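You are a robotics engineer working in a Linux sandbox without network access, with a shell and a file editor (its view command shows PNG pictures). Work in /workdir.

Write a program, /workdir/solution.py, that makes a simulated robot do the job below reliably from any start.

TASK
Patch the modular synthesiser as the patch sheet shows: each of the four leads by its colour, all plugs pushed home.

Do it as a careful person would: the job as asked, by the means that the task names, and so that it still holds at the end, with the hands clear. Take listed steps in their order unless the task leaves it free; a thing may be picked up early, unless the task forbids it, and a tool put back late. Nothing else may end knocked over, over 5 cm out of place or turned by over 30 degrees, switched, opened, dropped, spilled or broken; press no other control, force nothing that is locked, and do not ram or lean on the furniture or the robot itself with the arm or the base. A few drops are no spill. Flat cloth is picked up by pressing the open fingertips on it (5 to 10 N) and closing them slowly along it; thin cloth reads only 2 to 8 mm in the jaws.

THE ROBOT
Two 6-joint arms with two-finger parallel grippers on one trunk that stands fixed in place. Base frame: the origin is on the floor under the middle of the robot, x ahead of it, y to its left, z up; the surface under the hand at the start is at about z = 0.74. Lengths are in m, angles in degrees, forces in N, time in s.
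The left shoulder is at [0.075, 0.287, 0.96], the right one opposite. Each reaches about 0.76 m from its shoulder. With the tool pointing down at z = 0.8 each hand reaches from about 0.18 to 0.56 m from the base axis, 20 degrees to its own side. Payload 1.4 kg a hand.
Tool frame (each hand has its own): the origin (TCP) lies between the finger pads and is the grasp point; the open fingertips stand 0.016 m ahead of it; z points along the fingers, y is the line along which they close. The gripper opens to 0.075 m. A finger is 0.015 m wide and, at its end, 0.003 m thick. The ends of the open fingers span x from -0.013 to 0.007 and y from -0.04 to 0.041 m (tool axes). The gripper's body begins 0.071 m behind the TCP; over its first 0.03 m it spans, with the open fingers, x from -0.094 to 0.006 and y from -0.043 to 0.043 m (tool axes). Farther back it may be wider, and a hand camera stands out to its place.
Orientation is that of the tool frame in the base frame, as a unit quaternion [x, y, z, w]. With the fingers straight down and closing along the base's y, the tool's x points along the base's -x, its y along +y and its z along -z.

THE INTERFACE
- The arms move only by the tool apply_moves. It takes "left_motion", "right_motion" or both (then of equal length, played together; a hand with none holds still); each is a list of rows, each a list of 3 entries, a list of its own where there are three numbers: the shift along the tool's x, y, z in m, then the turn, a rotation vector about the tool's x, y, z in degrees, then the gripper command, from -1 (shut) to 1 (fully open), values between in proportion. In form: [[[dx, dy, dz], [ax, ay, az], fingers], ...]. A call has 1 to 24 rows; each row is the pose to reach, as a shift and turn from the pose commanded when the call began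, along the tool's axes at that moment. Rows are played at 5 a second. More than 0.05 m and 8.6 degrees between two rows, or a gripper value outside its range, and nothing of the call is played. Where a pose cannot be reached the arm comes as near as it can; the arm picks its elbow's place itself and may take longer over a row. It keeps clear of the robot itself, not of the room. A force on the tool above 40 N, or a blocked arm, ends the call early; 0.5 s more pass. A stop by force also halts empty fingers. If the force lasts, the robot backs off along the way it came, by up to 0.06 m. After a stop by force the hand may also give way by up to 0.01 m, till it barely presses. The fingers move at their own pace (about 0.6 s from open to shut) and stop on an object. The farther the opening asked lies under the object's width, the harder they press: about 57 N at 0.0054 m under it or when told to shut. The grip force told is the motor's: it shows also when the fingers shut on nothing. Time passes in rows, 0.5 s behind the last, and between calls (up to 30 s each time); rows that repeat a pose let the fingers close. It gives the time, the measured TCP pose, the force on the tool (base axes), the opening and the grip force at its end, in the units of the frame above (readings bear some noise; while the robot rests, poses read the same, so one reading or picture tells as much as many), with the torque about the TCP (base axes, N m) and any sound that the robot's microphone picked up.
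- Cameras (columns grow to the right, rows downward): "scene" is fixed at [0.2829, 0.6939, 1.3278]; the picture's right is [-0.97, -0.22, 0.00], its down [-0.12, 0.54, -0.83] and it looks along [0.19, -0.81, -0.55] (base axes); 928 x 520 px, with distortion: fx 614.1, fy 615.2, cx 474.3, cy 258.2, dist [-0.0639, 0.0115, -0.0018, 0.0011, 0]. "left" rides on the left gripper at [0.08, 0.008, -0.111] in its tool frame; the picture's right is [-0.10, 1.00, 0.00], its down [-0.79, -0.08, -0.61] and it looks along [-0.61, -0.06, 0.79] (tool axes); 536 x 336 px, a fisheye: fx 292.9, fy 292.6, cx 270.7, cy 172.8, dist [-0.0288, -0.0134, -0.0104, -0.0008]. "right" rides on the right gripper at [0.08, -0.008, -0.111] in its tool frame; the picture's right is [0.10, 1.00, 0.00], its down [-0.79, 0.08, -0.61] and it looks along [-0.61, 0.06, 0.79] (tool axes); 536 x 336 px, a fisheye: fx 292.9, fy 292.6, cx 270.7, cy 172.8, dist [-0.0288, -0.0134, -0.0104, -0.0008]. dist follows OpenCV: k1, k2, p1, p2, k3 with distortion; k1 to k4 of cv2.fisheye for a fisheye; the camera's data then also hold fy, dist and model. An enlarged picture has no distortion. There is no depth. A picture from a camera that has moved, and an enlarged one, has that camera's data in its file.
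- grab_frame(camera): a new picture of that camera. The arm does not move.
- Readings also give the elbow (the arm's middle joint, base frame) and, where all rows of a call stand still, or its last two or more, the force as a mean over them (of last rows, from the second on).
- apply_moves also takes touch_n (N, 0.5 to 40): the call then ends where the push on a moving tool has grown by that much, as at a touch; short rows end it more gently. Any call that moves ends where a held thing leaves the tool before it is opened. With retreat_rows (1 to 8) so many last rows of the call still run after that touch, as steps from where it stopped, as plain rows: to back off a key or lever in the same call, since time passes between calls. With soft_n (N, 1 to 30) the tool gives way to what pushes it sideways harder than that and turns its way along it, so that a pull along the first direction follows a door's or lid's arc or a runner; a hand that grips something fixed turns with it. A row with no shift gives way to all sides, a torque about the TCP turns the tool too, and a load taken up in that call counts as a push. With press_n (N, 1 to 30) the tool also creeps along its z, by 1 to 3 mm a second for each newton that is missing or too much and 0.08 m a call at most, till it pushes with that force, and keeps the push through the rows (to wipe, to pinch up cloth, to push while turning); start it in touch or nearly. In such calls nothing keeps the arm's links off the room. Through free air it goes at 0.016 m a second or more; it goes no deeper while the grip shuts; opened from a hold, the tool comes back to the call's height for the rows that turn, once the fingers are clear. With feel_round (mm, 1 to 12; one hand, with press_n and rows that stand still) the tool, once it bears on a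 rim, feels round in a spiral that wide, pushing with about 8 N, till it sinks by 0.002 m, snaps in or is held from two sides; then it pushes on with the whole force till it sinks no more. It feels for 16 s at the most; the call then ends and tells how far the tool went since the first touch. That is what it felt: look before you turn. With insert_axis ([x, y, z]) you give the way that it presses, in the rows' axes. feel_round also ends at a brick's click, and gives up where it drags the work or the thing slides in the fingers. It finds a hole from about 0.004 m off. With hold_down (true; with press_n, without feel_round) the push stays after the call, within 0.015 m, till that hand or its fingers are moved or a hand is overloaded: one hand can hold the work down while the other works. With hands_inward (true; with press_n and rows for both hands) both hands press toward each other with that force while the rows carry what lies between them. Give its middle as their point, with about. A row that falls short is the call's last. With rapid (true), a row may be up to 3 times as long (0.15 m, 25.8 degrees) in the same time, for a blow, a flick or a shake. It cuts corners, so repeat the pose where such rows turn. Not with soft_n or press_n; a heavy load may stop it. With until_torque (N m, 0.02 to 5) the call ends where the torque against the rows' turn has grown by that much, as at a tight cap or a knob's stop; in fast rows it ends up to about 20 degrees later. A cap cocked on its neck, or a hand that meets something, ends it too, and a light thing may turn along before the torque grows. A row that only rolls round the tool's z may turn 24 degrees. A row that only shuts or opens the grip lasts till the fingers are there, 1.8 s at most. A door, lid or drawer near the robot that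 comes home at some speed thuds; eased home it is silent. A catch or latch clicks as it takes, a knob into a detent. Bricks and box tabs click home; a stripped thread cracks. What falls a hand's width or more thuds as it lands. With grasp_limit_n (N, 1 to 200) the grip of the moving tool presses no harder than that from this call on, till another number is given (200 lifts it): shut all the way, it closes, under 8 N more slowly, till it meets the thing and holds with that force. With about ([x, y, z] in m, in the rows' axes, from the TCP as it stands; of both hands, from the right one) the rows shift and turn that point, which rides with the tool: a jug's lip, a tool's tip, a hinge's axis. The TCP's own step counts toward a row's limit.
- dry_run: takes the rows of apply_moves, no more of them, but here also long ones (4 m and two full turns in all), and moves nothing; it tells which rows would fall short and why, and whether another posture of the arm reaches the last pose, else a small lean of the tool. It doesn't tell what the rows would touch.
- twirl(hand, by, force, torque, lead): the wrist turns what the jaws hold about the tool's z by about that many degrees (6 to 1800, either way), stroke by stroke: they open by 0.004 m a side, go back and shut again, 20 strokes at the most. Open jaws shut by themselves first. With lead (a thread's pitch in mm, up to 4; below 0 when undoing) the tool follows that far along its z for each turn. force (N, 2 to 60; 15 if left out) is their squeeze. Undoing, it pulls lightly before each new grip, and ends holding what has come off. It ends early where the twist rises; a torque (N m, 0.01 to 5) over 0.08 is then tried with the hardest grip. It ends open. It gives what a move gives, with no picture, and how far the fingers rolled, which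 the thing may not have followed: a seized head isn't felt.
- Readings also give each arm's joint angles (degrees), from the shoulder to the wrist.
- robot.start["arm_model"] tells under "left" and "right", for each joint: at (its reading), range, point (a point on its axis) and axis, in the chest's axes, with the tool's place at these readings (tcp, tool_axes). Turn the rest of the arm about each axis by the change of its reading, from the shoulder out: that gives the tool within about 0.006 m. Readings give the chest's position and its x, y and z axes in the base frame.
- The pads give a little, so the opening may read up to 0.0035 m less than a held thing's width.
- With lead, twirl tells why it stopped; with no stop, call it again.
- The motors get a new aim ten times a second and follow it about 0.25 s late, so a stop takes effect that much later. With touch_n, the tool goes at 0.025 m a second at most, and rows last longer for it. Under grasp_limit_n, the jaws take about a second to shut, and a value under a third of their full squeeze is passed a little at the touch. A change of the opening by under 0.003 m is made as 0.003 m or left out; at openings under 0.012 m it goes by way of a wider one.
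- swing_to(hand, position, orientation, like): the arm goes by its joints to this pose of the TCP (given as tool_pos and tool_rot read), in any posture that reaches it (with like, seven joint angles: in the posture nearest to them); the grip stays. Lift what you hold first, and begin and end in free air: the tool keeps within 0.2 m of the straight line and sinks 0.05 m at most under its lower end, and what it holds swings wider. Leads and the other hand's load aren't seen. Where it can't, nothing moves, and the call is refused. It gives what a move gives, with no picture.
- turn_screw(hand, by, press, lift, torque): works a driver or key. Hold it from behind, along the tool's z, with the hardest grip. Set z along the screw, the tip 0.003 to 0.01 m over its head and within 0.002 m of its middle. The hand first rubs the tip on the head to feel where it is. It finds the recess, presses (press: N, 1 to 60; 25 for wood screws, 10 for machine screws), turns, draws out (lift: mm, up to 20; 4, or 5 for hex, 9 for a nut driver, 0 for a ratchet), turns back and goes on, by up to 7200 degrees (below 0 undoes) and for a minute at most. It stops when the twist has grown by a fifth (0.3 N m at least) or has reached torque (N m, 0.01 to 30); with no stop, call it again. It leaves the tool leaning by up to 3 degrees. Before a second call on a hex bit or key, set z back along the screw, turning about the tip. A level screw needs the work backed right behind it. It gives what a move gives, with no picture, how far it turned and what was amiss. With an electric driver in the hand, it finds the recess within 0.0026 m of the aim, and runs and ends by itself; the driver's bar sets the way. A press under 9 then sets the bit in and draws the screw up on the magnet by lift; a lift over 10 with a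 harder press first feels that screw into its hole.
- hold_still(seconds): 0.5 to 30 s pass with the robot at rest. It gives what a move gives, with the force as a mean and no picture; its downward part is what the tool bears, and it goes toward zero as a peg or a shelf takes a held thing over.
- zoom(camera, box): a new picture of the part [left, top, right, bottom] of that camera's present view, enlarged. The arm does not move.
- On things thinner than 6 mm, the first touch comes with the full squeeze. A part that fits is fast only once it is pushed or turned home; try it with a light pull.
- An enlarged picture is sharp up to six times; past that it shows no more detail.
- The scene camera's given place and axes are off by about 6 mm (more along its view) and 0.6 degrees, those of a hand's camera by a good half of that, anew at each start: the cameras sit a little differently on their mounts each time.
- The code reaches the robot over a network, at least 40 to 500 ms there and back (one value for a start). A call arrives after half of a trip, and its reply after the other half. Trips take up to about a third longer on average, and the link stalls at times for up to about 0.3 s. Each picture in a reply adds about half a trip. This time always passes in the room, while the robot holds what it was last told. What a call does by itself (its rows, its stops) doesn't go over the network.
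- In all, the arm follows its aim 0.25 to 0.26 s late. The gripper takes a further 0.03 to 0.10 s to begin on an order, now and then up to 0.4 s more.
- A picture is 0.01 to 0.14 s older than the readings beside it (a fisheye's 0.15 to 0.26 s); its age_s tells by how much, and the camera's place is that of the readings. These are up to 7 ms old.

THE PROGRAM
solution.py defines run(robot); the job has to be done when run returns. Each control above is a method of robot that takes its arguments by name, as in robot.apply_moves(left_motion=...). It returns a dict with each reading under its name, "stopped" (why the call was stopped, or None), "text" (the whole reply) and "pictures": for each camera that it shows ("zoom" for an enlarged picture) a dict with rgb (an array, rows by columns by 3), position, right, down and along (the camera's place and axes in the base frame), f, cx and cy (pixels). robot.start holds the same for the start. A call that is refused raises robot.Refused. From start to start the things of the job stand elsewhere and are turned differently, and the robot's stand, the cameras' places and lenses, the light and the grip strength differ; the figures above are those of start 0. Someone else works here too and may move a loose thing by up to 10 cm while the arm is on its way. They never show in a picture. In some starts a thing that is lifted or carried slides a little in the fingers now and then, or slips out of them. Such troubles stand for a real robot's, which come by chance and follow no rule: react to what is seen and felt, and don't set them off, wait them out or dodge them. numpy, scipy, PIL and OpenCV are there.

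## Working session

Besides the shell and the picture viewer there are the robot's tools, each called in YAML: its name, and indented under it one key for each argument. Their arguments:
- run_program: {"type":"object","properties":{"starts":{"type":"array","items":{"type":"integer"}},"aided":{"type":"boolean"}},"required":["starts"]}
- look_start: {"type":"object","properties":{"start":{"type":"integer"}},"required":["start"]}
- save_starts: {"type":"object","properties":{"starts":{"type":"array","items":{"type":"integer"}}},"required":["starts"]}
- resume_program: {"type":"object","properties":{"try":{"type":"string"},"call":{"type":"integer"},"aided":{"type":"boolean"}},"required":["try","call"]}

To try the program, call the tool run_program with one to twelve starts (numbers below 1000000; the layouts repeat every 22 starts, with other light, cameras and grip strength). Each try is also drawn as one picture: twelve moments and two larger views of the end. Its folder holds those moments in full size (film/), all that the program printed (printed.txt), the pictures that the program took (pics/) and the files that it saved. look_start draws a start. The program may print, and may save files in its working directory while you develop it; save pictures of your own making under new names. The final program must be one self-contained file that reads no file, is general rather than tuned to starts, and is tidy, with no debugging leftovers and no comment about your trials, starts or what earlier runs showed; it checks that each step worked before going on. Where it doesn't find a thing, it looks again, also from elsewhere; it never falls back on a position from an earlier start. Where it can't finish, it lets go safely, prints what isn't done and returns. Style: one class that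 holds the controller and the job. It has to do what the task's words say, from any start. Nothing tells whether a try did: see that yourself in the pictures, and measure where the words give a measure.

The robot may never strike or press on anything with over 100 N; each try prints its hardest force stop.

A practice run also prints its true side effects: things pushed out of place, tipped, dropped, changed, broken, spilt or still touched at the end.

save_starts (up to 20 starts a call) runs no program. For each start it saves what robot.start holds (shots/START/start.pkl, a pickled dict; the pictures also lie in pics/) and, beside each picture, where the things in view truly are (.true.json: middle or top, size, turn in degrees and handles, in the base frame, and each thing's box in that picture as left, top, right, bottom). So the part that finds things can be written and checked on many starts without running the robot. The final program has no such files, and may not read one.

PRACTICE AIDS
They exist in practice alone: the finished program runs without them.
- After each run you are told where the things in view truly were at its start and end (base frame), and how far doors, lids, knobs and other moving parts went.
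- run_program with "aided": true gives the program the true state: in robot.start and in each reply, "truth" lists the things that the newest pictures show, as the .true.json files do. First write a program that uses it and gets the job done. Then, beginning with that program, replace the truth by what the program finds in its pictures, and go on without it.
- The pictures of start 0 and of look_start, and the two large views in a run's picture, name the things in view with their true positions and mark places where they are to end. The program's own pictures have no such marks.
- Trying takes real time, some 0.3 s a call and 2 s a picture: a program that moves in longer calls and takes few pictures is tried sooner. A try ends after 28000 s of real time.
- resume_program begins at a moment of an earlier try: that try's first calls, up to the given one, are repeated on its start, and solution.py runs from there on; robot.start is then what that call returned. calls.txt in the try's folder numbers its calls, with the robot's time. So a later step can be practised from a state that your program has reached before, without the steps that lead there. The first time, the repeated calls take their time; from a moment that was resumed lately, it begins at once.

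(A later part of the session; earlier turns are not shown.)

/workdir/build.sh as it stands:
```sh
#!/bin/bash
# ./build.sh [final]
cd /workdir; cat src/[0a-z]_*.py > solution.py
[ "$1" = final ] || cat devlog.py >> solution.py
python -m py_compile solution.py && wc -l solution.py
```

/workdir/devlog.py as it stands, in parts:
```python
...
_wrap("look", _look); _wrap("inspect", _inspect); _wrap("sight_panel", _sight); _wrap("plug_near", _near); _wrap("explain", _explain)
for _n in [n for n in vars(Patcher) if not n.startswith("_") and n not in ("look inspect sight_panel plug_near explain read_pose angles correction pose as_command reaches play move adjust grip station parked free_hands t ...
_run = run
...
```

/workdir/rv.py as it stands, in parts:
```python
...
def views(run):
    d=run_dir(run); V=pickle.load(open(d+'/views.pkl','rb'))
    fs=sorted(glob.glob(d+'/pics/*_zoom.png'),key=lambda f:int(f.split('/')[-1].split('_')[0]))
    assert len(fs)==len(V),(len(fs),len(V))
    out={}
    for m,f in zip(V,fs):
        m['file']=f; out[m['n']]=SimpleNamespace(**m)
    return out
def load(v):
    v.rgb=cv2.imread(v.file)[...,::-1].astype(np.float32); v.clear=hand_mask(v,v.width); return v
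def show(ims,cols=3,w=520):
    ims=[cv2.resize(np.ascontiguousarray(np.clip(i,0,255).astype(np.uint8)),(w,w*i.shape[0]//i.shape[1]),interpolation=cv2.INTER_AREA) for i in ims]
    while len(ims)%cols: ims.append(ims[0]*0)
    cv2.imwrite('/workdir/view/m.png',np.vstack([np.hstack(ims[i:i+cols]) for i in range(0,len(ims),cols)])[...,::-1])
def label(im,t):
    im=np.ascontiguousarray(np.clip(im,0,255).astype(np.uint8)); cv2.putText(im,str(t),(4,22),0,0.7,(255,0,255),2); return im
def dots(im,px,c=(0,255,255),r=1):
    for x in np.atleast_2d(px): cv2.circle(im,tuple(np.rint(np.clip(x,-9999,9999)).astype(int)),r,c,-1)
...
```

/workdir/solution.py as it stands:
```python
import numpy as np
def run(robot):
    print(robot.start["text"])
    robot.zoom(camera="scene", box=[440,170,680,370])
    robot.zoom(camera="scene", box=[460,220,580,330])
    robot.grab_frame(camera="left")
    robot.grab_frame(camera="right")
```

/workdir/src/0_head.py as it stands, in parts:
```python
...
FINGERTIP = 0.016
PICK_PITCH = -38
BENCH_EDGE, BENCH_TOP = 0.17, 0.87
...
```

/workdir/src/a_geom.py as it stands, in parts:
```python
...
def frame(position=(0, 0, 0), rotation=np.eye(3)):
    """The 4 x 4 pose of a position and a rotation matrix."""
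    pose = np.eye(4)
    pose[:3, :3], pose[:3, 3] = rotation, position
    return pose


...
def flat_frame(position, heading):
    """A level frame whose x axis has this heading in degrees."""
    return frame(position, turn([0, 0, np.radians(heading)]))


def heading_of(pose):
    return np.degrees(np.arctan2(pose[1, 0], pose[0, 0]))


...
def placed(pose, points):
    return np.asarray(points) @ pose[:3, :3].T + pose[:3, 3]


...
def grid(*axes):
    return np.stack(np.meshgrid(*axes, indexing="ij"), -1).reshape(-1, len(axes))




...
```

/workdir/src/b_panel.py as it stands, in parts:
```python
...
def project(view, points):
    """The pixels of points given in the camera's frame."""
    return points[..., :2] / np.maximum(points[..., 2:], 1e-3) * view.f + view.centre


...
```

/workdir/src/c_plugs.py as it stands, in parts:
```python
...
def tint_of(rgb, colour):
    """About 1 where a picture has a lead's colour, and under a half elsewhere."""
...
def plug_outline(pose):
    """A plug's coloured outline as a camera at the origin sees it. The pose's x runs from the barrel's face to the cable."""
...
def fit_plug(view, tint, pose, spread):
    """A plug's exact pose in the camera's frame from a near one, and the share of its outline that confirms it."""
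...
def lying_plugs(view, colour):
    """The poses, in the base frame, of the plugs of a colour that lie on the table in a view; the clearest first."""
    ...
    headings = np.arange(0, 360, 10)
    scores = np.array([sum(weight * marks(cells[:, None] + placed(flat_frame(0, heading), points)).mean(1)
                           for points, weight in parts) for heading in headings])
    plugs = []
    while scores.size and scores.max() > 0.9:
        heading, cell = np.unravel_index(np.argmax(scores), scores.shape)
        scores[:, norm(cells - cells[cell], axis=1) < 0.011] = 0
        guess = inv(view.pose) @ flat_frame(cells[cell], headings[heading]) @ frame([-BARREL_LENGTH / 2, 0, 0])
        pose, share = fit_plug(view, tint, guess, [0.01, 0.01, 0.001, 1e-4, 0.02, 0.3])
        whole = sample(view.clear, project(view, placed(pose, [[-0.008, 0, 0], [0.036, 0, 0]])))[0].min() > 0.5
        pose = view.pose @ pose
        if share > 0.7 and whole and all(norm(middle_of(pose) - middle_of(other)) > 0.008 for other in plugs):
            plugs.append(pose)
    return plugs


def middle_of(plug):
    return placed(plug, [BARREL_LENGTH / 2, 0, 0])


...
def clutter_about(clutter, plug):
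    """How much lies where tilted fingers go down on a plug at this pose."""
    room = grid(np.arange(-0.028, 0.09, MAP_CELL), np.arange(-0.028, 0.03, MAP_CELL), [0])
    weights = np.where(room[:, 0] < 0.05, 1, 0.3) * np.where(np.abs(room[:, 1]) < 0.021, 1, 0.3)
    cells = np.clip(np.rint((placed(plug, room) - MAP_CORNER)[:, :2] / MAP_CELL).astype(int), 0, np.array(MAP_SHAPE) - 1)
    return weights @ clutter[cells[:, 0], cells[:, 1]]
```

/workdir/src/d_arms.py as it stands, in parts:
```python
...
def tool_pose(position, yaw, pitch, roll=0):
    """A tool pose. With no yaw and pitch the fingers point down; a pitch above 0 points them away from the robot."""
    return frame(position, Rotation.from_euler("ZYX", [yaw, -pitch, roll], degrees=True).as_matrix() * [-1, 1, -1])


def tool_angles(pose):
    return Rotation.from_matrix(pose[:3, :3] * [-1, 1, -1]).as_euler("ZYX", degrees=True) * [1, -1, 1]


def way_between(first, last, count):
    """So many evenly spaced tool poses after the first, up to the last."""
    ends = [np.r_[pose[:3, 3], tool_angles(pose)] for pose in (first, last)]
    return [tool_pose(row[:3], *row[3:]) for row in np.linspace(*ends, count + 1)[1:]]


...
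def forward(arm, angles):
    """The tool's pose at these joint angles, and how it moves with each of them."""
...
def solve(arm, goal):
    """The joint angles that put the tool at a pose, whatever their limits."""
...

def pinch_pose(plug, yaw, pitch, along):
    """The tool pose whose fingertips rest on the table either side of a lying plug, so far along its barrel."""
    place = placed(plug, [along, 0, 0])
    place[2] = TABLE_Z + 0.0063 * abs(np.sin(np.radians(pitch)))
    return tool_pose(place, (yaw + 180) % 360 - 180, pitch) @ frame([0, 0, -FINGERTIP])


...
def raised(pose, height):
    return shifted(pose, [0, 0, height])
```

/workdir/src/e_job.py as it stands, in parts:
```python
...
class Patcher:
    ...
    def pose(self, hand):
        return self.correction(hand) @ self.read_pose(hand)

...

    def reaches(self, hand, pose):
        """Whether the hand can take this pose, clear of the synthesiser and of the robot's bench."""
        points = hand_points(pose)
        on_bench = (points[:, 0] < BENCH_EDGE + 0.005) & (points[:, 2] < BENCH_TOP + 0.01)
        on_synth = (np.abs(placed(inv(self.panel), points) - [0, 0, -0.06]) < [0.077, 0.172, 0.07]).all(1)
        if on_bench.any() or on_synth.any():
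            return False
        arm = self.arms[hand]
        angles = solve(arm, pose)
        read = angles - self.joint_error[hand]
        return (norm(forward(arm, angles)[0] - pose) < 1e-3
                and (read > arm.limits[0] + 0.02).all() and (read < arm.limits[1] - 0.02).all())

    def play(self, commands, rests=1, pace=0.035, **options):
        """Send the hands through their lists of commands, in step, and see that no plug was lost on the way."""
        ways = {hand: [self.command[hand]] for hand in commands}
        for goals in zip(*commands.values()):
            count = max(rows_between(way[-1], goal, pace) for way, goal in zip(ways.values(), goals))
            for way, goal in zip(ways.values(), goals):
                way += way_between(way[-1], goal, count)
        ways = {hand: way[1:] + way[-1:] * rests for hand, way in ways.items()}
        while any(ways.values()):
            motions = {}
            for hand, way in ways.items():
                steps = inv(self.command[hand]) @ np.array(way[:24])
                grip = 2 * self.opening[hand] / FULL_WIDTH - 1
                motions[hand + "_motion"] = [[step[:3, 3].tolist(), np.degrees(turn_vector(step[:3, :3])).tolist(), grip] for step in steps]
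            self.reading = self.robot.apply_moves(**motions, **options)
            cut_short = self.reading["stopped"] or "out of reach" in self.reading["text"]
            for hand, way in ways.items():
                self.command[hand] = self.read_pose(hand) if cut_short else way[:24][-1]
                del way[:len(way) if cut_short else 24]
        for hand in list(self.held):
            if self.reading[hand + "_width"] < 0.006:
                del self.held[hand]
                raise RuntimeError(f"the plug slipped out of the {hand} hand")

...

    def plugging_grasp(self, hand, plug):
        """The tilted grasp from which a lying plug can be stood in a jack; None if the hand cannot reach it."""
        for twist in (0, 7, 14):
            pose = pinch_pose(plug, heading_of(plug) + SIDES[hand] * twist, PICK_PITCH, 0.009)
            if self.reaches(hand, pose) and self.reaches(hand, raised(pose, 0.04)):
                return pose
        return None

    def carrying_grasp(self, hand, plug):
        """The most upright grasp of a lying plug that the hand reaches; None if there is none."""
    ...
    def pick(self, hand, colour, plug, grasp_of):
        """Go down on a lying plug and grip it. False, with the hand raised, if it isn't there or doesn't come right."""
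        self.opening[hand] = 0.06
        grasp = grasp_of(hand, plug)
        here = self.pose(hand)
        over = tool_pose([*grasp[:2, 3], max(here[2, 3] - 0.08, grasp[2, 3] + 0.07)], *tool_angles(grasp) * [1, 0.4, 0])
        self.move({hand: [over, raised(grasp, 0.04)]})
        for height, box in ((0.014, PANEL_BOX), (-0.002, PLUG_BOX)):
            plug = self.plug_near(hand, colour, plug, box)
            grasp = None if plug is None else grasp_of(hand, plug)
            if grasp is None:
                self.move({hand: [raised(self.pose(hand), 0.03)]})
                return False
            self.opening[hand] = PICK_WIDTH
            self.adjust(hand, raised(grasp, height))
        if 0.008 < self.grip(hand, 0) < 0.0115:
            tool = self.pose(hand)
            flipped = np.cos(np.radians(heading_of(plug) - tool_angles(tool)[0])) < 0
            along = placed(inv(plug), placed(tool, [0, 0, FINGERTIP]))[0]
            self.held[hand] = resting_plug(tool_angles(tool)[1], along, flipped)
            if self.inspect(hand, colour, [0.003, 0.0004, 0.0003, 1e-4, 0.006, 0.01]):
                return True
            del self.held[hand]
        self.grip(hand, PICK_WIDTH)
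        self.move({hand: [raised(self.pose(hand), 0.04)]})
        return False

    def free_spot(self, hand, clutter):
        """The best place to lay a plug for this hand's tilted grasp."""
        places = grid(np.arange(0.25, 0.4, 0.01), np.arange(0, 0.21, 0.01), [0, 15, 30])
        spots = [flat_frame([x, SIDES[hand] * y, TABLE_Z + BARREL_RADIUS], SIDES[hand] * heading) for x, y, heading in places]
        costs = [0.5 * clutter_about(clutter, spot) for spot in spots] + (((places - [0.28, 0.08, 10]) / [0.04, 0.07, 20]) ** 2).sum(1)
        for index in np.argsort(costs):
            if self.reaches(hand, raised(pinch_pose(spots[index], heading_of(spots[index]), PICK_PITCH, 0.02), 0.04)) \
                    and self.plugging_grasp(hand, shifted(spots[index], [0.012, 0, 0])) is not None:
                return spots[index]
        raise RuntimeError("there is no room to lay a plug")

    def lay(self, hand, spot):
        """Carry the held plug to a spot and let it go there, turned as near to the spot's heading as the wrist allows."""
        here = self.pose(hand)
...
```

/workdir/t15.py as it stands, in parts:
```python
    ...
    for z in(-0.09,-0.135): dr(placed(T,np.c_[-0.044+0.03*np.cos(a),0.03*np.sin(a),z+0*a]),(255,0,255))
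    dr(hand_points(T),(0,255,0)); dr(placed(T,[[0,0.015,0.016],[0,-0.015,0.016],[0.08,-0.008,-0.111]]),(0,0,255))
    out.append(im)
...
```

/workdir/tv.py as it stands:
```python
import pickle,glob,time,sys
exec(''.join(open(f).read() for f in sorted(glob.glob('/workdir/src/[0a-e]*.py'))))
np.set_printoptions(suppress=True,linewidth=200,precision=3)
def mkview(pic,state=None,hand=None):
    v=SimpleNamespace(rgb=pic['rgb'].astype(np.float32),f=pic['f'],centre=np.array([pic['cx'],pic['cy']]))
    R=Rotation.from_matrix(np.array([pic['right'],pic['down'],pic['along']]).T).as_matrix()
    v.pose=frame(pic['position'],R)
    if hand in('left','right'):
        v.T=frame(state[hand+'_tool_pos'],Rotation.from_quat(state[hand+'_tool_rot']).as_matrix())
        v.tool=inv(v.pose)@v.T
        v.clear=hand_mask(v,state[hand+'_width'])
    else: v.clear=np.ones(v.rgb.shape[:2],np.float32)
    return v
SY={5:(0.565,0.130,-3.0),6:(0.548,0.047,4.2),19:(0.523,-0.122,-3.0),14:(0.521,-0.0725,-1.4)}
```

View /workdir/view/m.png

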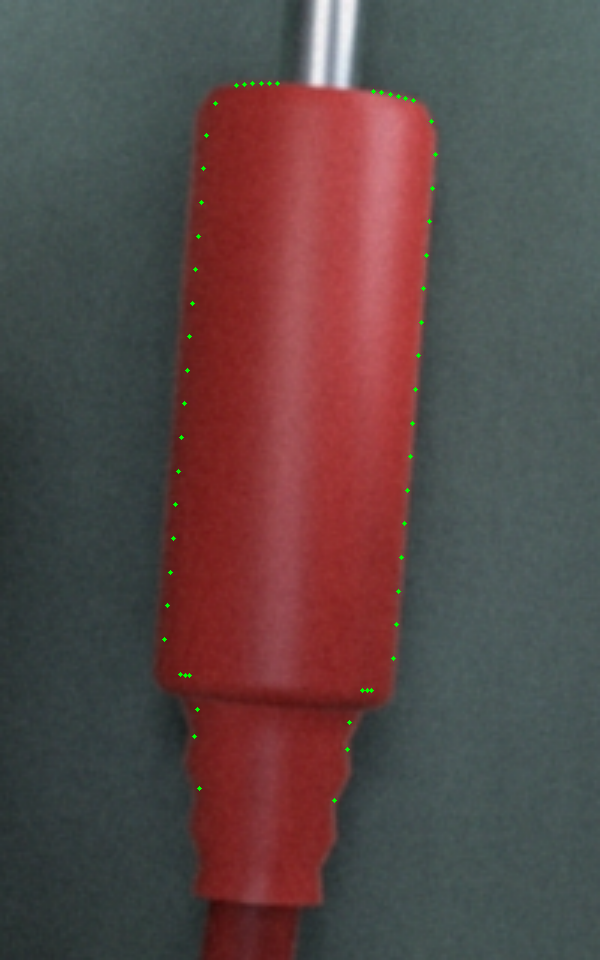

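```bash
cd /workdir && sed -i 's/\[0.01, 0.01, 0.001, 1e-4, 0.02, 0.3\]/[0.01, 0.01, 0.006, 1e-4, 0.02, 0.3]/' src/c_plugs.py && cat > t16.py <<'E'
exec(open('rv.py').read().split("if __name__")[0])
np.set_printoptions(precision=1)
for run,ns in (('008_start3',(21,22,25,27)),('008_start5',(21,22,25,27,36,38))):
  V=views(run)
  for n in ns:
    v=load(V[n])
    for c in COLOURS:
      for p in lying_plugs(v,c):
        t=min((t for t in v.truth if t['name']==c+' patch plug'),key=lambda t:norm(t['centre']-middle_of(p)))
        print(run,n,v.hand,c,p[:3,3]*1e3,(placed(p,[0.01,0,0])-t['centre'])*1e3, 'tool z',(v.pose@v.tool)[2,3].round(4))
E
python t16.py
```

```text
008_start3 21 left red [277.1  83.5 744.7] [ 1.8 -2.5 -0.3] tool z 1.0012
008_start3 21 left red [298.9 121.6 744.6] [ 2.6 -3.3 -0.4] tool z 1.0012
008_start3 21 left blue [373.2 -82.6 745.3] [-4.  -4.7  0.3] tool z 1.0012
008_start3 21 left blue [ 393.8 -121.   745.3] [-5.4 -5.2  0.3] tool z 1.0012
008_start3 21 left green [278.4 220.9 744.9] [ 5.9 -2.1 -0.1] tool z 1.0012
008_start3 21 left green [265.2 262.7 745.3] [ 6.8 -2.4  0.3] tool z 1.0012
008_start3 22 right red [296.9 117.  745.5] [ 0.6 -8.   0.5] tool z 1.0001
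008_start3 22 right red [275.4  79.  744.6] [ 0.1 -6.9 -0.4] tool z 1.0001
008_start3 22 right blue [374.9 -87.7 745. ] [-2.4 -9.8 -0. ] tool z 1.0001
008_start3 22 right blue [ 395.8 -126.1  745.1] [ -3.4 -10.3   0.1] tool z 1.0001
008_start3 22 right yellow [ 372.7 -235.9  746. ] [ -7.  -10.3   1. ] tool z 1.0001
008_start3 22 right yellow [ 386.5 -276.4  746.3] [ -9.  -10.    1.3] tool z 1.0001
008_start3 25 right red [276.6  81.1 749.7] [ 1.3 -4.9  4.7] tool z 0.7959
008_start3 27 right red [275.3  81.7 750.4] [ 0.  -4.1  5.4] tool z 0.7739
008_start5 21 left red [295.6 197.4 745.6] [-8.9  1.3  0.6] tool z 0.9993
008_start5 21 left red [308.4 155.4 745.8] [-9.   1.3  0.8] tool z 0.9993
008_start5 21 left blue [328.7  76.3 745.2] [-9.4  1.5  0.2] tool z 0.9993
008_start5 21 left blue [333.8  32.7 745.6] [-9.2  0.9  0.6] tool z 0.9993
008_start5 21 left yellow [ 334.1 -139.2  746. ] [-9.9  0.7  1. ] tool z 0.9993
008_start5 21 left yellow [335.4 -95.6 746. ] [-9.6  0.5  1. ] tool z 0.9993
008_start5 21 left green [334.5 347.5 744.8] [-8.9  0.5 -0.2] tool z 0.9993
008_start5 21 left green [356.5 385.2 744.8] [-8.9  0.2 -0.2] tool z 0.9993
008_start5 22 right red [308.9 151.3 744.6] [-8.5 -2.7 -0.4] tool z 1.0013
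008_start5 22 right blue [335.2  29.6 744.4] [-7.9 -2.1 -0.6] tool z 1.0013
008_start5 22 right blue [330.1  72.6 744.2] [-8.1 -1.9 -0.8] tool z 1.0013
008_start5 22 right yellow [ 336.2 -141.4  746.1] [-7.8 -1.4  1.1] tool z 1.0013
008_start5 22 right yellow [337.1 -97.5 745.9] [-7.9 -1.7  0.9] tool z 1.0013
008_start5 25 left red [308.8 155.7 746.9] [-8.6  1.6  1.9] tool z 0.7993
008_start5 25 left blue [329.1  77.6 746.7] [-9.   2.8  1.7] tool z 0.7993
008_start5 27 left red [308.7 155.5 747.2] [-8.7  1.5  2.1] tool z 0.7695
008_start5 36 right red [269.8 -52.1 748.3] [-8.3 -0.7  3.3] tool z 0.794
008_start5 38 right red [269.8 -51.5 748.1] [-8.3 -0.1  3.1] tool z 0.7721
```

```bash
cd /workdir && cat > ed.py <<'E'
import glob
def sub(old,new,count=1):
    hits=[f for f in glob.glob('/workdir/src/*.py')+['/workdir/devlog.py'] if old in open(f).read()]
    assert len(hits)==1,(hits,old)
    s=open(hits[0]).read(); assert s.count(old)==count,(s.count(old),old)
    open(hits[0],'w').write(s.replace(old,new))
def method(name,new):
    """replace a whole function or method"""
    import re
    for f in glob.glob('/workdir/src/*.py'):
        s=open(f).read()
        m=re.search(r'^( *)def %s\(.*?(?=^\1def |^\1# ---|^def |^class |^# ---|\Z)'%name,s,re.S|re.M)
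        if m:
            gap=m.group(0)[len(m.group(0).rstrip('\n')):]
            open(f,'w').write(s[:m.start()]+(new.strip('\n')+gap if new.strip() else '')+s[m.end():]); return
    assert 0,name
E
python - <<'E'
from ed import *
method('hand_points','''
def within_limits(arm, angles):
    return (angles > arm.limits[0] + 0.03).all() and (angles < arm.limits[1] - 0.03).all()


def eased(arm, pose):
    """The pose, with the fingers pitched away from the robot as far as the wrist's stop demands."""
    yaw, pitch, roll = tool_angles(pose)
    for tilt in range(0, 30, 2):
        trial = tool_pose(pose[:3, 3], yaw, pitch + tilt, roll)
        if solve(arm, trial)[3] < arm.limits[1, 3] - 0.025:
            return trial
    return pose


def hand_points(arm, angles):
    """Points that outline a hand: fingers, body, camera, and the wrist with its motor."""
    pose, slopes = forward(arm, angles)
    fingers = np.linspace(grid([-0.007, 0.006], [-0.02, 0.02], [FINGERTIP]), grid([-0.094, 0.006], [-0.04, 0.04], [-0.07]), 7)
    hand = np.vstack([fingers.reshape(-1, 3), grid([-0.094, -0.044, 0.006], [-0.055, 0, 0.055], [-0.075, -0.11]),
                      grid([0.066, 0.094], [-0.022, 0.022], [-0.1, -0.13]), grid([-0.075, -0.013], [-0.02, 0.02], [-0.16, -0.2])])
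    across, along = slopes[3:, 3:5].T
    motor = [0.031 * (np.cos(angle) * across + np.sin(angle) * np.cross(along, across)) - distance * along
             for angle, distance in grid(np.radians(np.arange(0, 360, 30)), [0.05, 0.072, 0.093])]
    return np.vstack([placed(pose, hand), placed(pose, [-0.044, 0, -0.166]) + motor])
''')
method('pinch_pose','''
def pinch_pose(plug, yaw, pitch, along):
    """The tool pose whose fingertips rest on the table either side of a lying plug, so far along its barrel."""
    place = placed(plug, [along, 0, 0]) + [0, 0, 0.0063 * abs(np.sin(np.radians(pitch))) - BARREL_RADIUS]
    return tool_pose(place, (yaw + 180) % 360 - 180, pitch) @ frame([0, 0, -FINGERTIP])
''')
method('reaches','''
    def reaches(self, hand, pose):
        """Whether the hand can take this pose, clear of the synthesiser and of the robot's bench."""
        arm = self.arms[hand]
        angles = solve(arm, pose)
        if norm(forward(arm, angles)[0] - pose) > 1e-3 or not within_limits(arm, angles - self.joint_error[hand]):
            return False
        points = hand_points(arm, angles)
        on_bench = (points[:, 0] < BENCH_EDGE + 0.01) & (points[:, 2] < BENCH_TOP + 0.01)
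        x, y, z = placed(inv(self.panel), points).T
        on_synth = (np.abs(y) < 0.174) & (np.abs(x) < 0.079) & (z < np.where(x < 0, 0.009, 0.024))
        return not (on_bench.any() or on_synth.any())
''')
sub('''                way += way_between(way[-1], goal, count)
        ways = {hand: way[1:] + way[-1:] * rests for hand, way in ways.items()}''','''                way += way_between(way[-1], goal, count)
        ways = {hand: [eased(self.arms[hand], row) for row in way[1:] + way[-1:] * rests] for hand, way in ways.items()}''')
method('plugging_grasp','''
    def plugging_grasp(self, hand, plug):
        """The tilted grasp from which a lying plug can be stood in a jack; None if the hand cannot reach it."""
        for twist, pitch in grid([0, 7, 14], PICK_PITCHES):
            pose = pinch_pose(plug, heading_of(plug) + SIDES[hand] * twist, pitch, 0.009)
            if self.reaches(hand, pose) and self.reaches(hand, raised(pose, 0.03)):
                return pose
        return None
''')
sub('PICK_PITCH = -38','PICK_PITCHES = (-38, -34, -30)')
method('free_spot','''
    def free_spot(self, hand, clutter):
        """The best place to lay a plug for this hand's tilted grasp."""
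        places = grid(np.arange(0.23, 0.4, 0.01), np.arange(0, 0.21, 0.01), [0, 15, 30])
        spots = [flat_frame([x, SIDES[hand] * y, TABLE_Z + BARREL_RADIUS], SIDES[hand] * heading) for x, y, heading in places]
        costs = [0.5 * clutter_about(clutter, spot) for spot in spots] + (((places - [0.26, 0.08, 15]) / [0.04, 0.07, 20]) ** 2).sum(1)
        for index in np.argsort(costs):
            spot = spots[index]
            if all(self.reaches(hand, raised(pinch_pose(spot, heading_of(spot), PICK_PITCHES[1], along), height))
                   for along, height in ((0, 0), (0.018, 0), (0.018, 0.03))):
                return spot
        raise RuntimeError("there is no room to lay a plug")
''')
sub('((0.014, PANEL_BOX), (-0.002, PLUG_BOX))','((0.014, PANEL_BOX), (-0.003, PLUG_BOX))')
E
./build.sh
```

```text
1128 solution.py
```

run_program:
  starts: [3,5]
  aided: true

```text
start 3: the program ran to its end; ended at 38 s after 32 calls; force stops 0; side effects: ms red lead b is still touched; picture: runs/010_start3/film.png
truly, at the start (base frame, m): red synthesiser lead middle [0.376, 0.058, 0.743]; red patch plug middle [0.305, 0.12, 0.745], turned -118.0 degrees; red patch plug middle [0.284, 0.081, 0.745], turned -118.0 degrees; yellow synthesiser lead middle [0.483, -0.211, 0.743]; yellow patch plug middle [0.389, -0.222, 0.745], turned -69.0 degrees; yellow patch plug middle [0.405, -0.263, 0.745], turned -69.0 degrees; green synthesiser lead middle [0.361, 0.276, 0.743]; green patch plug middle [0.268, 0.268, 0.745], turned -71.0 degrees; green patch plug middle [0.282, 0.226, 0.745], turned -71.0 degrees; blue synthesiser lead middle [0.476, -0.046, 0.743]; blue patch plug middle [0.386, -0.073, 0.745], turned -60.0 degrees; blue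 patch plug middle [0.408, -0.111, 0.745], turned -60.0 degrees; oscillator knob middle [0.565, 0.096, 0.805], turned to 0.0 degrees (shut -135.0, open 135.0); filter knob middle [0.562, 0.036, 0.805], turned to 0.0 degrees (shut -135.0, open 135.0); wave knob middle [0.559, -0.023, 0.805], turned to 0.0 degrees (shut -135.0, open 135.0); modular synthesiser middle [0.537, -0.022, 0.77], turned -93.0 degrees
truly, at the end (base frame, m): red synthesiser lead middle [0.385, 0.071, 0.771]; red patch plug middle [0.306, 0.123, 0.746], turned -112.0 degrees; red patch plug middle [0.289, 0.055, 0.779], turned -89.0 degrees; yellow synthesiser lead middle [0.483, -0.211, 0.743]; yellow patch plug middle [0.389, -0.222, 0.745], turned -69.0 degrees; yellow patch plug middle [0.405, -0.263, 0.745], turned -69.0 degrees; green synthesiser lead middle [0.361, 0.276, 0.743]; green patch plug middle [0.268, 0.268, 0.745], turned -71.0 degrees; green patch plug middle [0.282, 0.226, 0.745], turned -71.0 degrees; blue synthesiser lead middle [0.476, -0.046, 0.743]; blue patch plug middle [0.386, -0.073, 0.745], turned -60.0 degrees; blue patch plug middle [0.408, -0.111, 0.745], turned -60.0 degrees; modular synthesiser middle [0.537, -0.022, 0.77], turned -93.0 degrees; filter knob middle [0.562, 0.036, 0.805], turned to 0.0 degrees (shut -135.0, open 135.0); oscillator knob middle [0.565, 0.096, 0.805], turned to 0.0 degrees (shut -135.0, open 135.0); wave knob middle [0.559, -0.023, 0.805], turned to 0.0 degrees (shut -135.0, open 135.0)
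truly, parts that move: oscillator knob turns from -135 (shut) to 135 (open) degrees: 0 at the start, 0 to 0 on the way, 0 at the end; filter knob turns from -135 (shut) to 135 (open) degrees: 0 at the start, 0 to 0 on the way, 0 at the end; wave knob turns from -135 (shut) to 135 (open) degrees: 0 at the start, 0 to 0 on the way, 0 at the end; amplifier knob turns from -135 (shut) to 135 (open) degrees: 0 at the start, 0 to 0 on the way, 0 at the end; envelope knob turns from -135 (shut) to 135 (open) degrees: 0 at the start, 0 to 0 on the way, 0 at the end
, *station)] for hand in self.free_hands()})
    ~~~~~~~~~^^^^^^^^^^^^^^^^^^^^^^^^^^^^^^^^^^^^^^^^^^^^^^^^^^^^^^^^^^^^^^^^^^^^^^
  File "solution.py", line 680, in move
    raise RuntimeError(f"the {hand} hand did not get where it was sent")
RuntimeError: the left hand did not get where it was sent

calls 32 real 41

start 5: the program ran to its end; ended at 194 s after 126 calls; force stops 0; side effects: ms red lead b is still touched; picture: runs/010_start5/film.png
truly, at the start (base frame, m): red synthesiser lead middle [0.408, 0.205, 0.743]; red patch plug middle [0.314, 0.199, 0.745], turned -73.0 degrees; red patch plug middle [0.327, 0.157, 0.745], turned -73.0 degrees; yellow synthesiser lead middle [0.446, -0.12, 0.743]; yellow patch plug middle [0.355, -0.096, 0.745], turned -91.0 degrees; yellow patch plug middle [0.354, -0.14, 0.745], turned -91.0 degrees; green synthesiser lead middle [0.442, 0.314, 0.743]; green patch plug middle [0.374, 0.38, 0.745], turned -120.0 degrees; green patch plug middle [0.352, 0.342, 0.745], turned -120.0 degrees; blue synthesiser lead middle [0.441, 0.066, 0.743]; blue patch plug middle [0.348, 0.076, 0.745], turned -83.0 degrees; blue patch plug middle [0.353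, 0.033, 0.745], turned -83.0 degrees; oscillator knob middle [0.593, 0.248, 0.805], turned to -0.0 degrees (shut -135.0, open 135.0); filter knob middle [0.59, 0.188, 0.805], turned to -0.0 degrees (shut -135.0, open 135.0); wave knob middle [0.587, 0.129, 0.805], turned to -0.0 degrees (shut -135.0, open 135.0); modular synthesiser middle [0.565, 0.13, 0.77], turned -93.0 degrees
truly, at the end (base frame, m): red synthesiser lead middle [0.382, -0.013, 0.761]; red patch plug middle [0.308, 0.082, 0.747], turned -126.0 degrees; red patch plug middle [0.293, -0.058, 0.785], turned -100.0 degrees; yellow synthesiser lead middle [0.446, -0.12, 0.743]; yellow patch plug middle [0.355, -0.096, 0.745], turned -91.0 degrees; yellow patch plug middle [0.354, -0.14, 0.745], turned -91.0 degrees; green synthesiser lead middle [0.442, 0.314, 0.743]; green patch plug middle [0.374, 0.38, 0.745], turned -120.0 degrees; green patch plug middle [0.352, 0.342, 0.745], turned -120.0 degrees; blue synthesiser lead middle [0.44, 0.064, 0.743]; blue patch plug middle [0.347, 0.063, 0.745], turned -77.0 degrees; blue patch plug middle [0.353, 0.033, 0.745], turned -83.0 degrees; modular synthesiser middle [0.565, 0.13, 0.77], turned -93.0 degrees; envelope knob middle [0.584, 0.069, 0.805], turned to -0.0 degrees (shut -135.0, open 135.0); wave knob middle [0.587, 0.129, 0.805], turned to -0.0 degrees (shut -135.0, open 135.0); amplifier knob middle [0.582, 0.009, 0.805], turned to -0.0 degrees (shut -135.0, open 135.0)
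truly, parts that move: oscillator knob turns from -135 (shut) to 135 (open) degrees: -0 at the start, -0 to -0 on the way, -0 at the end; filter knob turns from -135 (shut) to 135 (open) degrees: -0 at the start, -0 to -0 on the way, -0 at the end; wave knob turns from -135 (shut) to 135 (open) degrees: -0 at the start, -0 to -0 on the way, -0 at the end; envelope knob turns from -135 (shut) to 135 (open) degrees: -0 at the start, -0 to -0 on the way, -0 at the end; amplifier knob turns from -135 (shut) to 135 (open) degrees: -0 at the start, -0 to -0 on the way, -0 at the end
 line 874, in pick
    self.move({hand: [raised(self.pose(hand), 0.04)]})
    ~~~~~~~~~^^^^^^^^^^^^^^^^^^^^^^^^^^^^^^^^^^^^^^^^^
  File "solution.py", line 680, in move
    raise RuntimeError(f"the {hand} hand did not get where it was sent")
RuntimeError: the left hand did not get where it was sent

calls 126 real 234
```

```bash
cd /workdir && tail -n +14 runs/010_start3/trace.txt | grep -v '^  File\|^    ' | cut -c1-400; tail -n +14 runs/010_start5/trace.txt | grep -v '^  File\|^    '| cut -c1-300 | head -120
```

```text
 19   > survey red 2
 20    mv t23 r1.7 11 l [ 328.4  128.7 1003. ] [ 1.2 -2.6 -0.9] F[ 1.1 -1.2 -0.5] w74.9 r [ 331.1 -107.5 1000.4] [ 1.  -2.8  1.7] F[-2.  -1.4 -2.1] w74.9  
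 22   < survey [[<[298.5 121.4 744.7] h-30>,<[276.6  83.3 744.7] h-30>],arr]
 22   > take_plug right red [[<[298.5 121.4 744.7] h-30>,<[276.6  83.3 744.7] h-30>],arr]
 23    mv t26 r1.0 5 l [306.2 246.8 970.5] [ 1.4 -7.6 -1.7] F[ 0.1 -0.2  0.7] w74.9  
 23    > pick right red <[276.6  83.3 744.7] h-30> plugging_grasp
 24     mv t29 r1.7 12 r [290.8  83.4 795. ] [-28.1 -34.7   2.2] F[-3.6 -2.3  1.3] w60.0  
 25     plug_near <[276.2  80.6 749.5] h-29> err [ 0.9 -5.3  4.5] -1
 26     mv t31 r1.0 4 r [287.3  84.4 778.4] [-26.9 -38.2   2.6] F[-0.8 -0.6  1.2] w30.0  
 27     plug_near <[276.4  80.6 750.4] h-29> err [ 1.1 -5.3  5.4] -1
 28     mv t33 r1.0 4 r [287.5  82.7 762.9] [-27.1 -39.    2.2] F[-2.3 -1.8  0.8] w30.0  
 29     mv t34 r2.0 2 r [287.9  83.  763. ] [-27.3 -39.2   2.1] F[-0.9 -1.2  1.9] w9.6  
 30     inspect True tip in tool [17.7 -0.1 28.7] axis 38.6 -0.0
 30    < pick True
 30   > wait_beside right [291.4 202.4 762.9]
 31    mv t37 r5.3 9 r [286.1  62.1 797.1] [  0.8 -15.3   1.7] F[ 1.3  1.1 -1. ] w9.6  
 31   > take_plug left red
 31    > survey red 1
 32     mv t38 r1.2 5 l [319.1 175.4 988.7] [ 1.2 -7.4 -1.5] F[ 0.9 -0.5  0.7] w74.9  ['left hand out of reach, approached as far as the arm can: row 3 (row 3: the arm would meet the other arm; short by 0.016 m and 1.0 degrees)']
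 32    ! survey RuntimeError('the left hand did not get where it was sent')
 32   ! take_plug RuntimeError('the left hand did not get where it was sent')
 32  ! take_lead RuntimeError('the left hand did not get where it was sent')
 32  Traceback (most recent call last):
RuntimeError: the left hand did not get where it was sent

 19   > survey red 2
 20    mv t26 r1.9 11 l [ 336.   115.9 1000.1] [ 2.1 -2.9 -1.6] F[-1.1  0.9 -0.3] w74.9 r [ 335.2 -117.5 1000. ] [-0.8 -1.8  0.8] F[-1.4 -0.1 -1. ] w74.9  
 22   < survey [[<[309.7 154.6 745.4] h17>,<[296.9 196.6 745.2] h17>],arr]
 22   > take_plug right red [[<[309.7 154.6 745.4] h17>,<[296.9 196.6 745.2] h17>],arr]
 22    > free_spot right arr
 22    < free_spot <[260.  -40.  745.1] h-15>
 23    mv t29 r1.1 5 r [ 316.  -239.5  971.1] [-1.  -4.7  0.6] F[ 1.  -0.1 -0.1] w74.9  
 23    > pick left red <[309.7 154.6 745.4] h17> carrying_grasp
 24     mv t32 r1.3 8 l [329.8 151.9 798.4] [19.5  0.6 -1.9] F[-1.8  1.4  1.4] w59.8  
 25     plug_near <[309.3 154.9 746.8] h17> err [-8.2  0.9  1.8] 0
 26     mv t34 r1.1 5 l [329.5 154.4 771.4] [19.7  0.4 -1.7] F[-0.4 -0.5 -0.2] w30.1  
 27     plug_near <[308.9 155.  746.9] h17> err [-8.5  0.9  1.9] 0
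 28     mv t37 r1.0 4 l [329.  153.9 756.2] [19.6  0.4 -1.7] F[-0.6  0.2  1.9] w30.1  
 29     mv t38 r1.3 2 l [329.1 153.8 756.2] [19.6  0.5 -1.7] F[ 1.1 -0.2  0.5] w9.1  
 30     inspect True tip in tool [27.1  0.  10.9] axis -0.1 -0.0
 30    < pick True
 30    > lay left <[260.  -40.  745.1] h-15>
 31     mv t43 r7.0 15 l [298.1 -51.3 760. ] [-12.3   0.6  -2. ] F[ 0.2 -0.2  0.7] w9.1  
 32     mv t45 r1.5 2 l [298.6 -48.  759.8] [-12.4   0.6  -1.3] F[1.2 0.4 1.2] w30.1  
 33     mv t46 r1.0 3 l [299.2 -48.4 814. ] [-12.4   0.8  -1.4] F[ 0.  -0.3 -0.5] w30.1  
 33    < lay <[281.1 -40.7 745.1] h-15>
 34    mv t49 r1.5 11 l [316.5 236.4 967.1] [ 2.4 -4.  -0.9] F[ 0.7 -0.5 -0.8] w74.9  
 34    > pick right red <[281.1 -40.7 745.1] h-15> plugging_grasp
 35     mv t52 r1.5 11 r [304.2 -42.5 796.5] [-15.2 -29.4   0.7] F[1.2 0.5 0.8] w59.8  
 36     plug_near <[281.2 -42.1 746.9] h2> err [-8.8 -0.8  1.9] 1
 37     mv t55 r1.0 5 r [304.3 -39.2 772.9] [  0.8 -30.    1.5] F[ 3.1  2.  -1.4] w30.1  
 38     plug_near <[280.5 -40.9 747.1] h2> err [-9.6  0.4  2. ] 1
 39     mv t57 r1.0 4 r [302.8 -40.  759.7] [  0.6 -30.    0.6] F[-0.7 -0.7  2.1] w30.1  
 40     mv t59 r1.2 2 r [302.9 -39.4 759.8] [  0.8 -30.    0.2] F[-0.7 -1.   2.2] w9.5  
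 41     inspect True tip in tool [20.6  0.  25.8] axis 30.3 -0.0
 41    < pick True
 41   > wait_beside right [297.5  88.6 760.8]
 42    mv t61 r3.4 5 r [295.4 -58.9 797.9] [-10.6 -24.9   0.6] F[ 1.2  1.2 -0.5] w9.5  
 42   > take_plug left red
 42    > survey red 1
 43     mv t63 r1.6 5 l [ 335.9  114.1 1000.2] [ 2.3 -3.  -1.7] F[-0.8  1.  -0.2] w74.9  
 44    < survey [[<[348.  109.  745.4] h-61>],arr]
 44    > free_spot left arr
 44    < free_spot <[260.   90.  745.1] h15>
 44    > wait_beside right [260.   90.  745.1]
 45     mv t65 r2.0 3 r [295.4 -57.7 798.3] [-10.7 -24.8   0.6] F[ 0.7  0.7 -0.6] w9.5  
 45    > pick left red <[348.  109.  745.4] h-61> carrying_grasp
 46     mv t69 r3.1 14 l [359.   91.9 797.9] [-58.3   2.   -0.5] F[ 0.8  0.3 -0.1] w59.8  
 47     plug_near <[347.4 108.5 748.5] h-62> err [-8.9 -0.3  2.5] 3
 48     mv t72 r1.6 5 l [358.3  91.6 771.7] [-59.5   1.9  -0.3] F[ 1.2 -1.  -0.2] w29.7  
 49     plug_near <[347.6 108.7 748.3] h-62> err [-8.7 -0.1  2.4] 3
 50     mv t74 r1.7 4 l [357.8  91.2 756.2] [-59.6   2.   -0.2] F[0.3 0.1 1.3] w29.7  
 51     mv t75 r2.1 2 l [357.9  91.3 756. ] [-59.9   1.8  -0.6] F[-0.9  1.   0.8] w8.8  
 52     inspect True tip in tool [26.7  0.  10.9] axis 0.0 -0.0
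 52    < pick True
 52    > lay left <[260.   90.  745.1] h15>
 53     mv t81 r10.9 18 l [299.6  85.7 759.2] [17.4  0.  -2.1] F[ 0.6 -1.2  0.4] w8.8  
 54     mv t82 r3.2 2 l [299.8  85.3 758.4] [17.1  0.1 -2.2] F[ 0.5 -0.9 -0.8] w29.7  
 55     mv t84 r3.7 3 l [298.   88.3 815.8] [17.1 -0.2 -1.8] F[-1.2  0.   0.8] w29.7  
 55    < lay <[280.9  89.  745.1] h15>
 55    > pick left red <[280.9  89.  745.1] h15> plugging_grasp
 56     mv t86 r2.3 8 l [306.2  88.8 794.6] [ 17.3 -37.   -0.4] F[-0.4  0.7  0.1] w59.8  
 57     plug_near <[291.4  92.7 749.5] h-38> err [-10.7   1.4   2.5] 3
 58     mv t89 r2.2 9 l [307.9  82.4 781.6] [-13.2 -32.4  -0.5] F[-0.8  1.   0.8] w29.7  ['left hand out of reach, approached as far as the arm can: row 6 (row 6: the arm would meet the other arm; short by 0.005 m and 9.0 degrees)']
 59     plug_near <[290.9  91.7 751.1] h-38> err [-11.3   0.5   4.1] 3
 60     mv t91 r1.4 5 l [308.   82.3 781.6] [-13.2 -32.4  -0.5] F[-1.4  0.6  1.3] w29.7  ['left hand out of reach, approached as far as the arm can: row 1 (row 1: the arm would meet the other arm; short by 0.006 m and 6.0 degrees)']
 61     mv t92 r1.3 2 l [307.1  82.5 780.8] [-13.4 -32.4  -0.6] F[ 0.3  0.9 -0.4] w0.0  
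 62     mv t94 r1.8 2 l [307.2  82.6 780.9] [-13.4 -32.4  -0.6] F[-0.6  0.5 -0.9] w30.1  
 63     mv t96 r1.3 3 l [305.5  83.6 818.6] [-13.7 -32.8  -0.4] F[-0.2  1.2 -0.4] w30.1  
 63    < pick False
 63    > survey red 1
 64     mv t98 r1.9 7 l [335.2 113.8 997.4] [ 1.7 -3.5 -1.2] F[-1.4 -0.2 -0.5] w30.1  
 65    < survey [[<[294.   91.9 745.7] h-38>],arr]
 65    > free_spot left arr
 65    < free_spot <[260.   90.  745.1] h15>
 65    > wait_beside right [260.   90.  745.1]
 66     mv t100 r1.8 3 r [295.7 -57.7 799.1] [-10.6 -24.8   0.6] F[-0.7  0.2  0.1] w9.5  
 66    > pick left red <[294.   91.9 745.7] h-38> carrying_grasp
 67     mv t103 r2.9 11 l [308.   76.5 797. ] [-36.3   1.6  -1.2] F[ 0.7 -0.5 -0.1] w59.8  
 68     plug_near <[293.2  91.4 749.3] h-38> err [-8.9  0.3  2.3] 3
 69     mv t105 r1.7 4 l [307.3  77.3 773.7] [-36.1   1.3  -1. ] F[-0.7  0.4  0.1] w30.1  
 70     plug_near <[292.7  92.  749.8] h-38> err [-9.4  0.9  2.8] 3
 71     mv t108 r1.9 4 l [307.7  77.  757.1] [-35.9   1.4  -1.1] F[ 0.6 -0.1  1. ] w30.1  
 72     mv t109 r1.9 2 l [308.2  76.9 757. ] [-35.7   1.5  -1.4] F[-0.7 -1.1  1. ] w9.1  
 73     inspect True tip in tool [26.3  0.  10.8] axis -0.1 -0.0
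 73    < pick True
 73    > lay left <[260.   90.  745.1] h15>
 74     mv t114 r8.6 14 l [297.6  85.1 759.4] [16.6  0.5 -2. ] F[ 0.   0.4 -0.5] w9.1  
 75     mv t115 r2.6 2 l [297.9  85.2 759.4] [16.9  0.5 -2. ] F[ 0.6 -0.6  0.4] w30.1  
 76     mv t116 r3.4 3 l [295.7  86.9 815.4] [16.7  0.1 -1.5] F[-0.1  1.4 -1.7] w30.1  
 76    < lay <[279.4  88.7 745.1] h14>
 76    > pick left red <[279.4  88.7 745.1] h14> plugging_grasp
 77     mv t119 r2.3 8 l [303.7  88.7 794.9] [ 15.8 -37.2  -0.6] F[-0.1  0.3  0.2] w59.8  
 78     plug_near <[290.3  92.2 749.4] h-37> err [-10.7   1.3   2.4] 2
 79     mv t122 r2.1 9 l [306.   81.6 781.2] [-13.6 -32.2  -0.5] F[ 1.3 -1.1  0.3] w30.1  ['left hand out of reach, approached as far as the arm can: row 6 (row 6: the arm would meet the other arm; short by 0.004 m and 8.0 degrees)']
 80     plug_near <[290.   91.5 751. ] h-36> err [-10.9   0.6   4.1] 3
 81     mv t124 r1.4 5 l [305.9  81.7 781.1] [-13.6 -32.2  -0.2] F[ 1.2 -0.9 -0.7] w30.1  ['left hand out of reach, approached as far as the arm can: row 1 (row 1: the arm would meet the other arm; short by 0.006 m and 5.0 degrees)']
 82     mv t125 r1.5 2 l [305.7  81.8 780.7] [-13.5 -32.2  -0.3] F[ 0.6 -1.3  0. ] w0.0  
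 83     mv t126 r1.4 2 l [305.8  82.  780.7] [-13.4 -32.2  -0.3] F[0.2 0.6 0.3] w30.1  
 84     mv t128 r1.5 3 l [304.5  82.8 814.5] [-13.4 -32.6  -0.1] F[ 0.1 -0.3 -0.5] w30.1  
 84    < pick False
 84    > survey red 1
 85     mv t130 r2.1 7 l [335.  113.3 995.2] [ 2.  -3.6 -1.4] F[-0.5  0.3 -0.5] w30.1  
 86    < survey [[<[293.1  92.3 745.7] h-37>],arr]
 86    > free_spot left arr
 86    < free_spot <[260.   90.  745.1] h15>
 86    > wait_beside right [260.   90.  745.1]
 87     mv t133 r1.5 3 r [295.9 -57.5 799.2] [-10.6 -24.8   0.6] F[0.  0.3 0.4] w9.5  
 87    > pick left red <[293.1  92.3 745.7] h-37> carrying_grasp
 88     mv t136 r2.6 11 l [308.2  76.7 794.4] [-34.    1.4  -1.5] F[ 1.4 -0.3  0.1] w59.8  
 89     plug_near <[291.5  90.4 749.4] h-37> err [-9.5 -0.5  2.4] 2
 90     mv t138 r1.6 4 l [306.3  77.1 773.6] [-34.4   1.3  -1.4] F[ 1.  -0.1  0.4] w30.1  
 91     plug_near <[290.8  90.7 749.7] h-37> err [-10.1  -0.3   2.7] 2
 92     mv t140 r1.8 4 l [304.6  76.4 757.2] [-34.3   1.4  -1.1] F[-0.4  0.7  0.9] w30.1  
 93     mv t142 r2.1 2 l [305.6  75.5 756.9] [-34.3   1.5  -1.1] F[-1.1  0.8  1.6] w9.1  
 94     inspect True tip in tool [25.6  0.  10.8] axis -0.2 0.0
 94    < pick True
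 94    > lay left <[260.   90.  745.1] h15>
 95     mv t146 r8.6 14 l [296.6  85.  757.6] [17.   0.2 -2.2] F[-0.2 -0.7  0.6] w8.8  
 96     mv t148 r3.2 2 l [297.4  84.3 757.6] [17.3  0.3 -2.4] F[ 0.5 -0.1  0.5] w29.7  
 97     mv t149 r3.1 3 l [294.9  87.1 812.8] [17.3 -0.1 -1.7] F[-0.2  0.4 -0.9] w29.7  
 97    < lay <[279.   88.7 745.1] h15>
 97    > pick left red <[279.   88.7 745.1] h15> plugging_grasp
 98     mv t152 r2.3 8 l [303.3  89.2 791.5] [ 16.8 -37.2  -0.5] F[-1.9  0.7  0.6] w59.8  
 99     plug_near <[289.8  90.5 749.6] h-35> err [-10.    1.7   2.6] 3
```

```bash
cd /workdir && cat > t17.py <<'E'
exec(open('rv.py').read().split("if __name__")[0])
np.set_printoptions(precision=1)
ims=[]
for run in ('010_start3','010_start5'):
  V=views(run)
  for n,v in V.items():
    if v.f<1000 or n<20: continue
    load(v); c='red'
    if v.held is not None: g=v.tool@v.held
    else:
        ps=lying_plugs(v,c)
        if not ps: continue
        g=inv(v.pose)@ps[0]
    p,s=fit_plug(v,tint_of(v.rgb,c),g,[0.01,0.01,0.01,1e-4,0.5,0.3]); P=v.pose@p
    t=min((t for t in v.truth if t['name']==c+' patch plug'),key=lambda t:norm(t['centre']-middle_of(P)))
    print(run,n,v.held is not None,'share %.2f'%s,'pitch %.1f'%np.degrees(np.arcsin(P[2,0])),'true',t['tilt'],np.array(t['centre'])*1e3,(placed(P,[0.01,0,0])-t['centre'])*1e3)
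    if v.held is not None:
        im=label(v.rgb,n);dots(im,project(v,plug_outline(p)[0]),(0,255,0));ims.append(im)
print(t)
show(ims[:6])
E
python t17.py
```

```text
010_start3 27 False share 1.00 pitch -3.1 true 90 [284.  81. 745.] [ 1.1 -5.3  6.3]
010_start3 30 True share 0.66 pitch -1.1 true 90 [284.  81. 745.] [ 1.4 -4.   4.8]
010_start5 27 False share 0.97 pitch -3.6 true 90 [327. 157. 745.] [-9.3  0.8  3.3]
010_start5 30 True share 0.66 pitch -2.6 true 90 [327. 158. 745.] [-9.2  0.1  2.3]
010_start5 38 False share 0.79 pitch 2.0 true 90 [300. -41. 745.] [-10.    0.3   4.2]
010_start5 41 True share 0.71 pitch -2.4 true 90 [300. -42. 745.] [-9.1  0.9  0.1]
010_start5 49 False share 0.97 pitch 3.7 true 83 [361. 100. 746.] [-8.7 -0.1  2.5]
010_start5 52 True share 0.59 pitch 4.2 true 83 [360.  99. 746.] [-8.1  0.9  1.8]
010_start5 59 False share 0.91 pitch 9.5 true 79 [310.  85. 747.] [-10.9   0.3   5.3]
010_start5 70 False share 0.97 pitch 4.6 true 79 [310.  85. 747.] [-9.5  1.   3.2]
010_start5 73 True share 0.59 pitch 6.9 true 79 [310.  85. 747.] [-8.9  0.5  1.7]
010_start5 80 False share 0.93 pitch 8.8 true 79 [309.  85. 747.] [-10.6   0.4   5. ]
010_start5 91 False share 0.97 pitch 4.7 true 79 [309.  85. 747.] [-10.2  -0.2   3.1]
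010_start5 94 True share 0.59 pitch 7.1 true 79 [309.  84. 747.] [-9.9 -0.2  1.9]
010_start5 101 False share 0.90 pitch 9.3 true 79 [308.  83. 747.] [-10.2   0.7   5.3]
010_start5 112 False share 0.97 pitch 4.6 true 79 [308.  83. 747.] [-8.5  1.   3.4]
010_start5 115 True share 0.62 pitch 7.0 true 79 [308.  82. 747.] [-8.9  0.8  1.9]
010_start5 122 False share 0.90 pitch 9.2 true 79 [308.  82. 747.] [-10.7   0.7   5.4]
{'name': 'red patch plug', 'centre': [0.308, 0.082, 0.747], 'size': [0.011, 0.011, 0.048], 'yaw': -126.0, 'tilt': 79, 'foot_top_z': [0.736, 0.758]}
```

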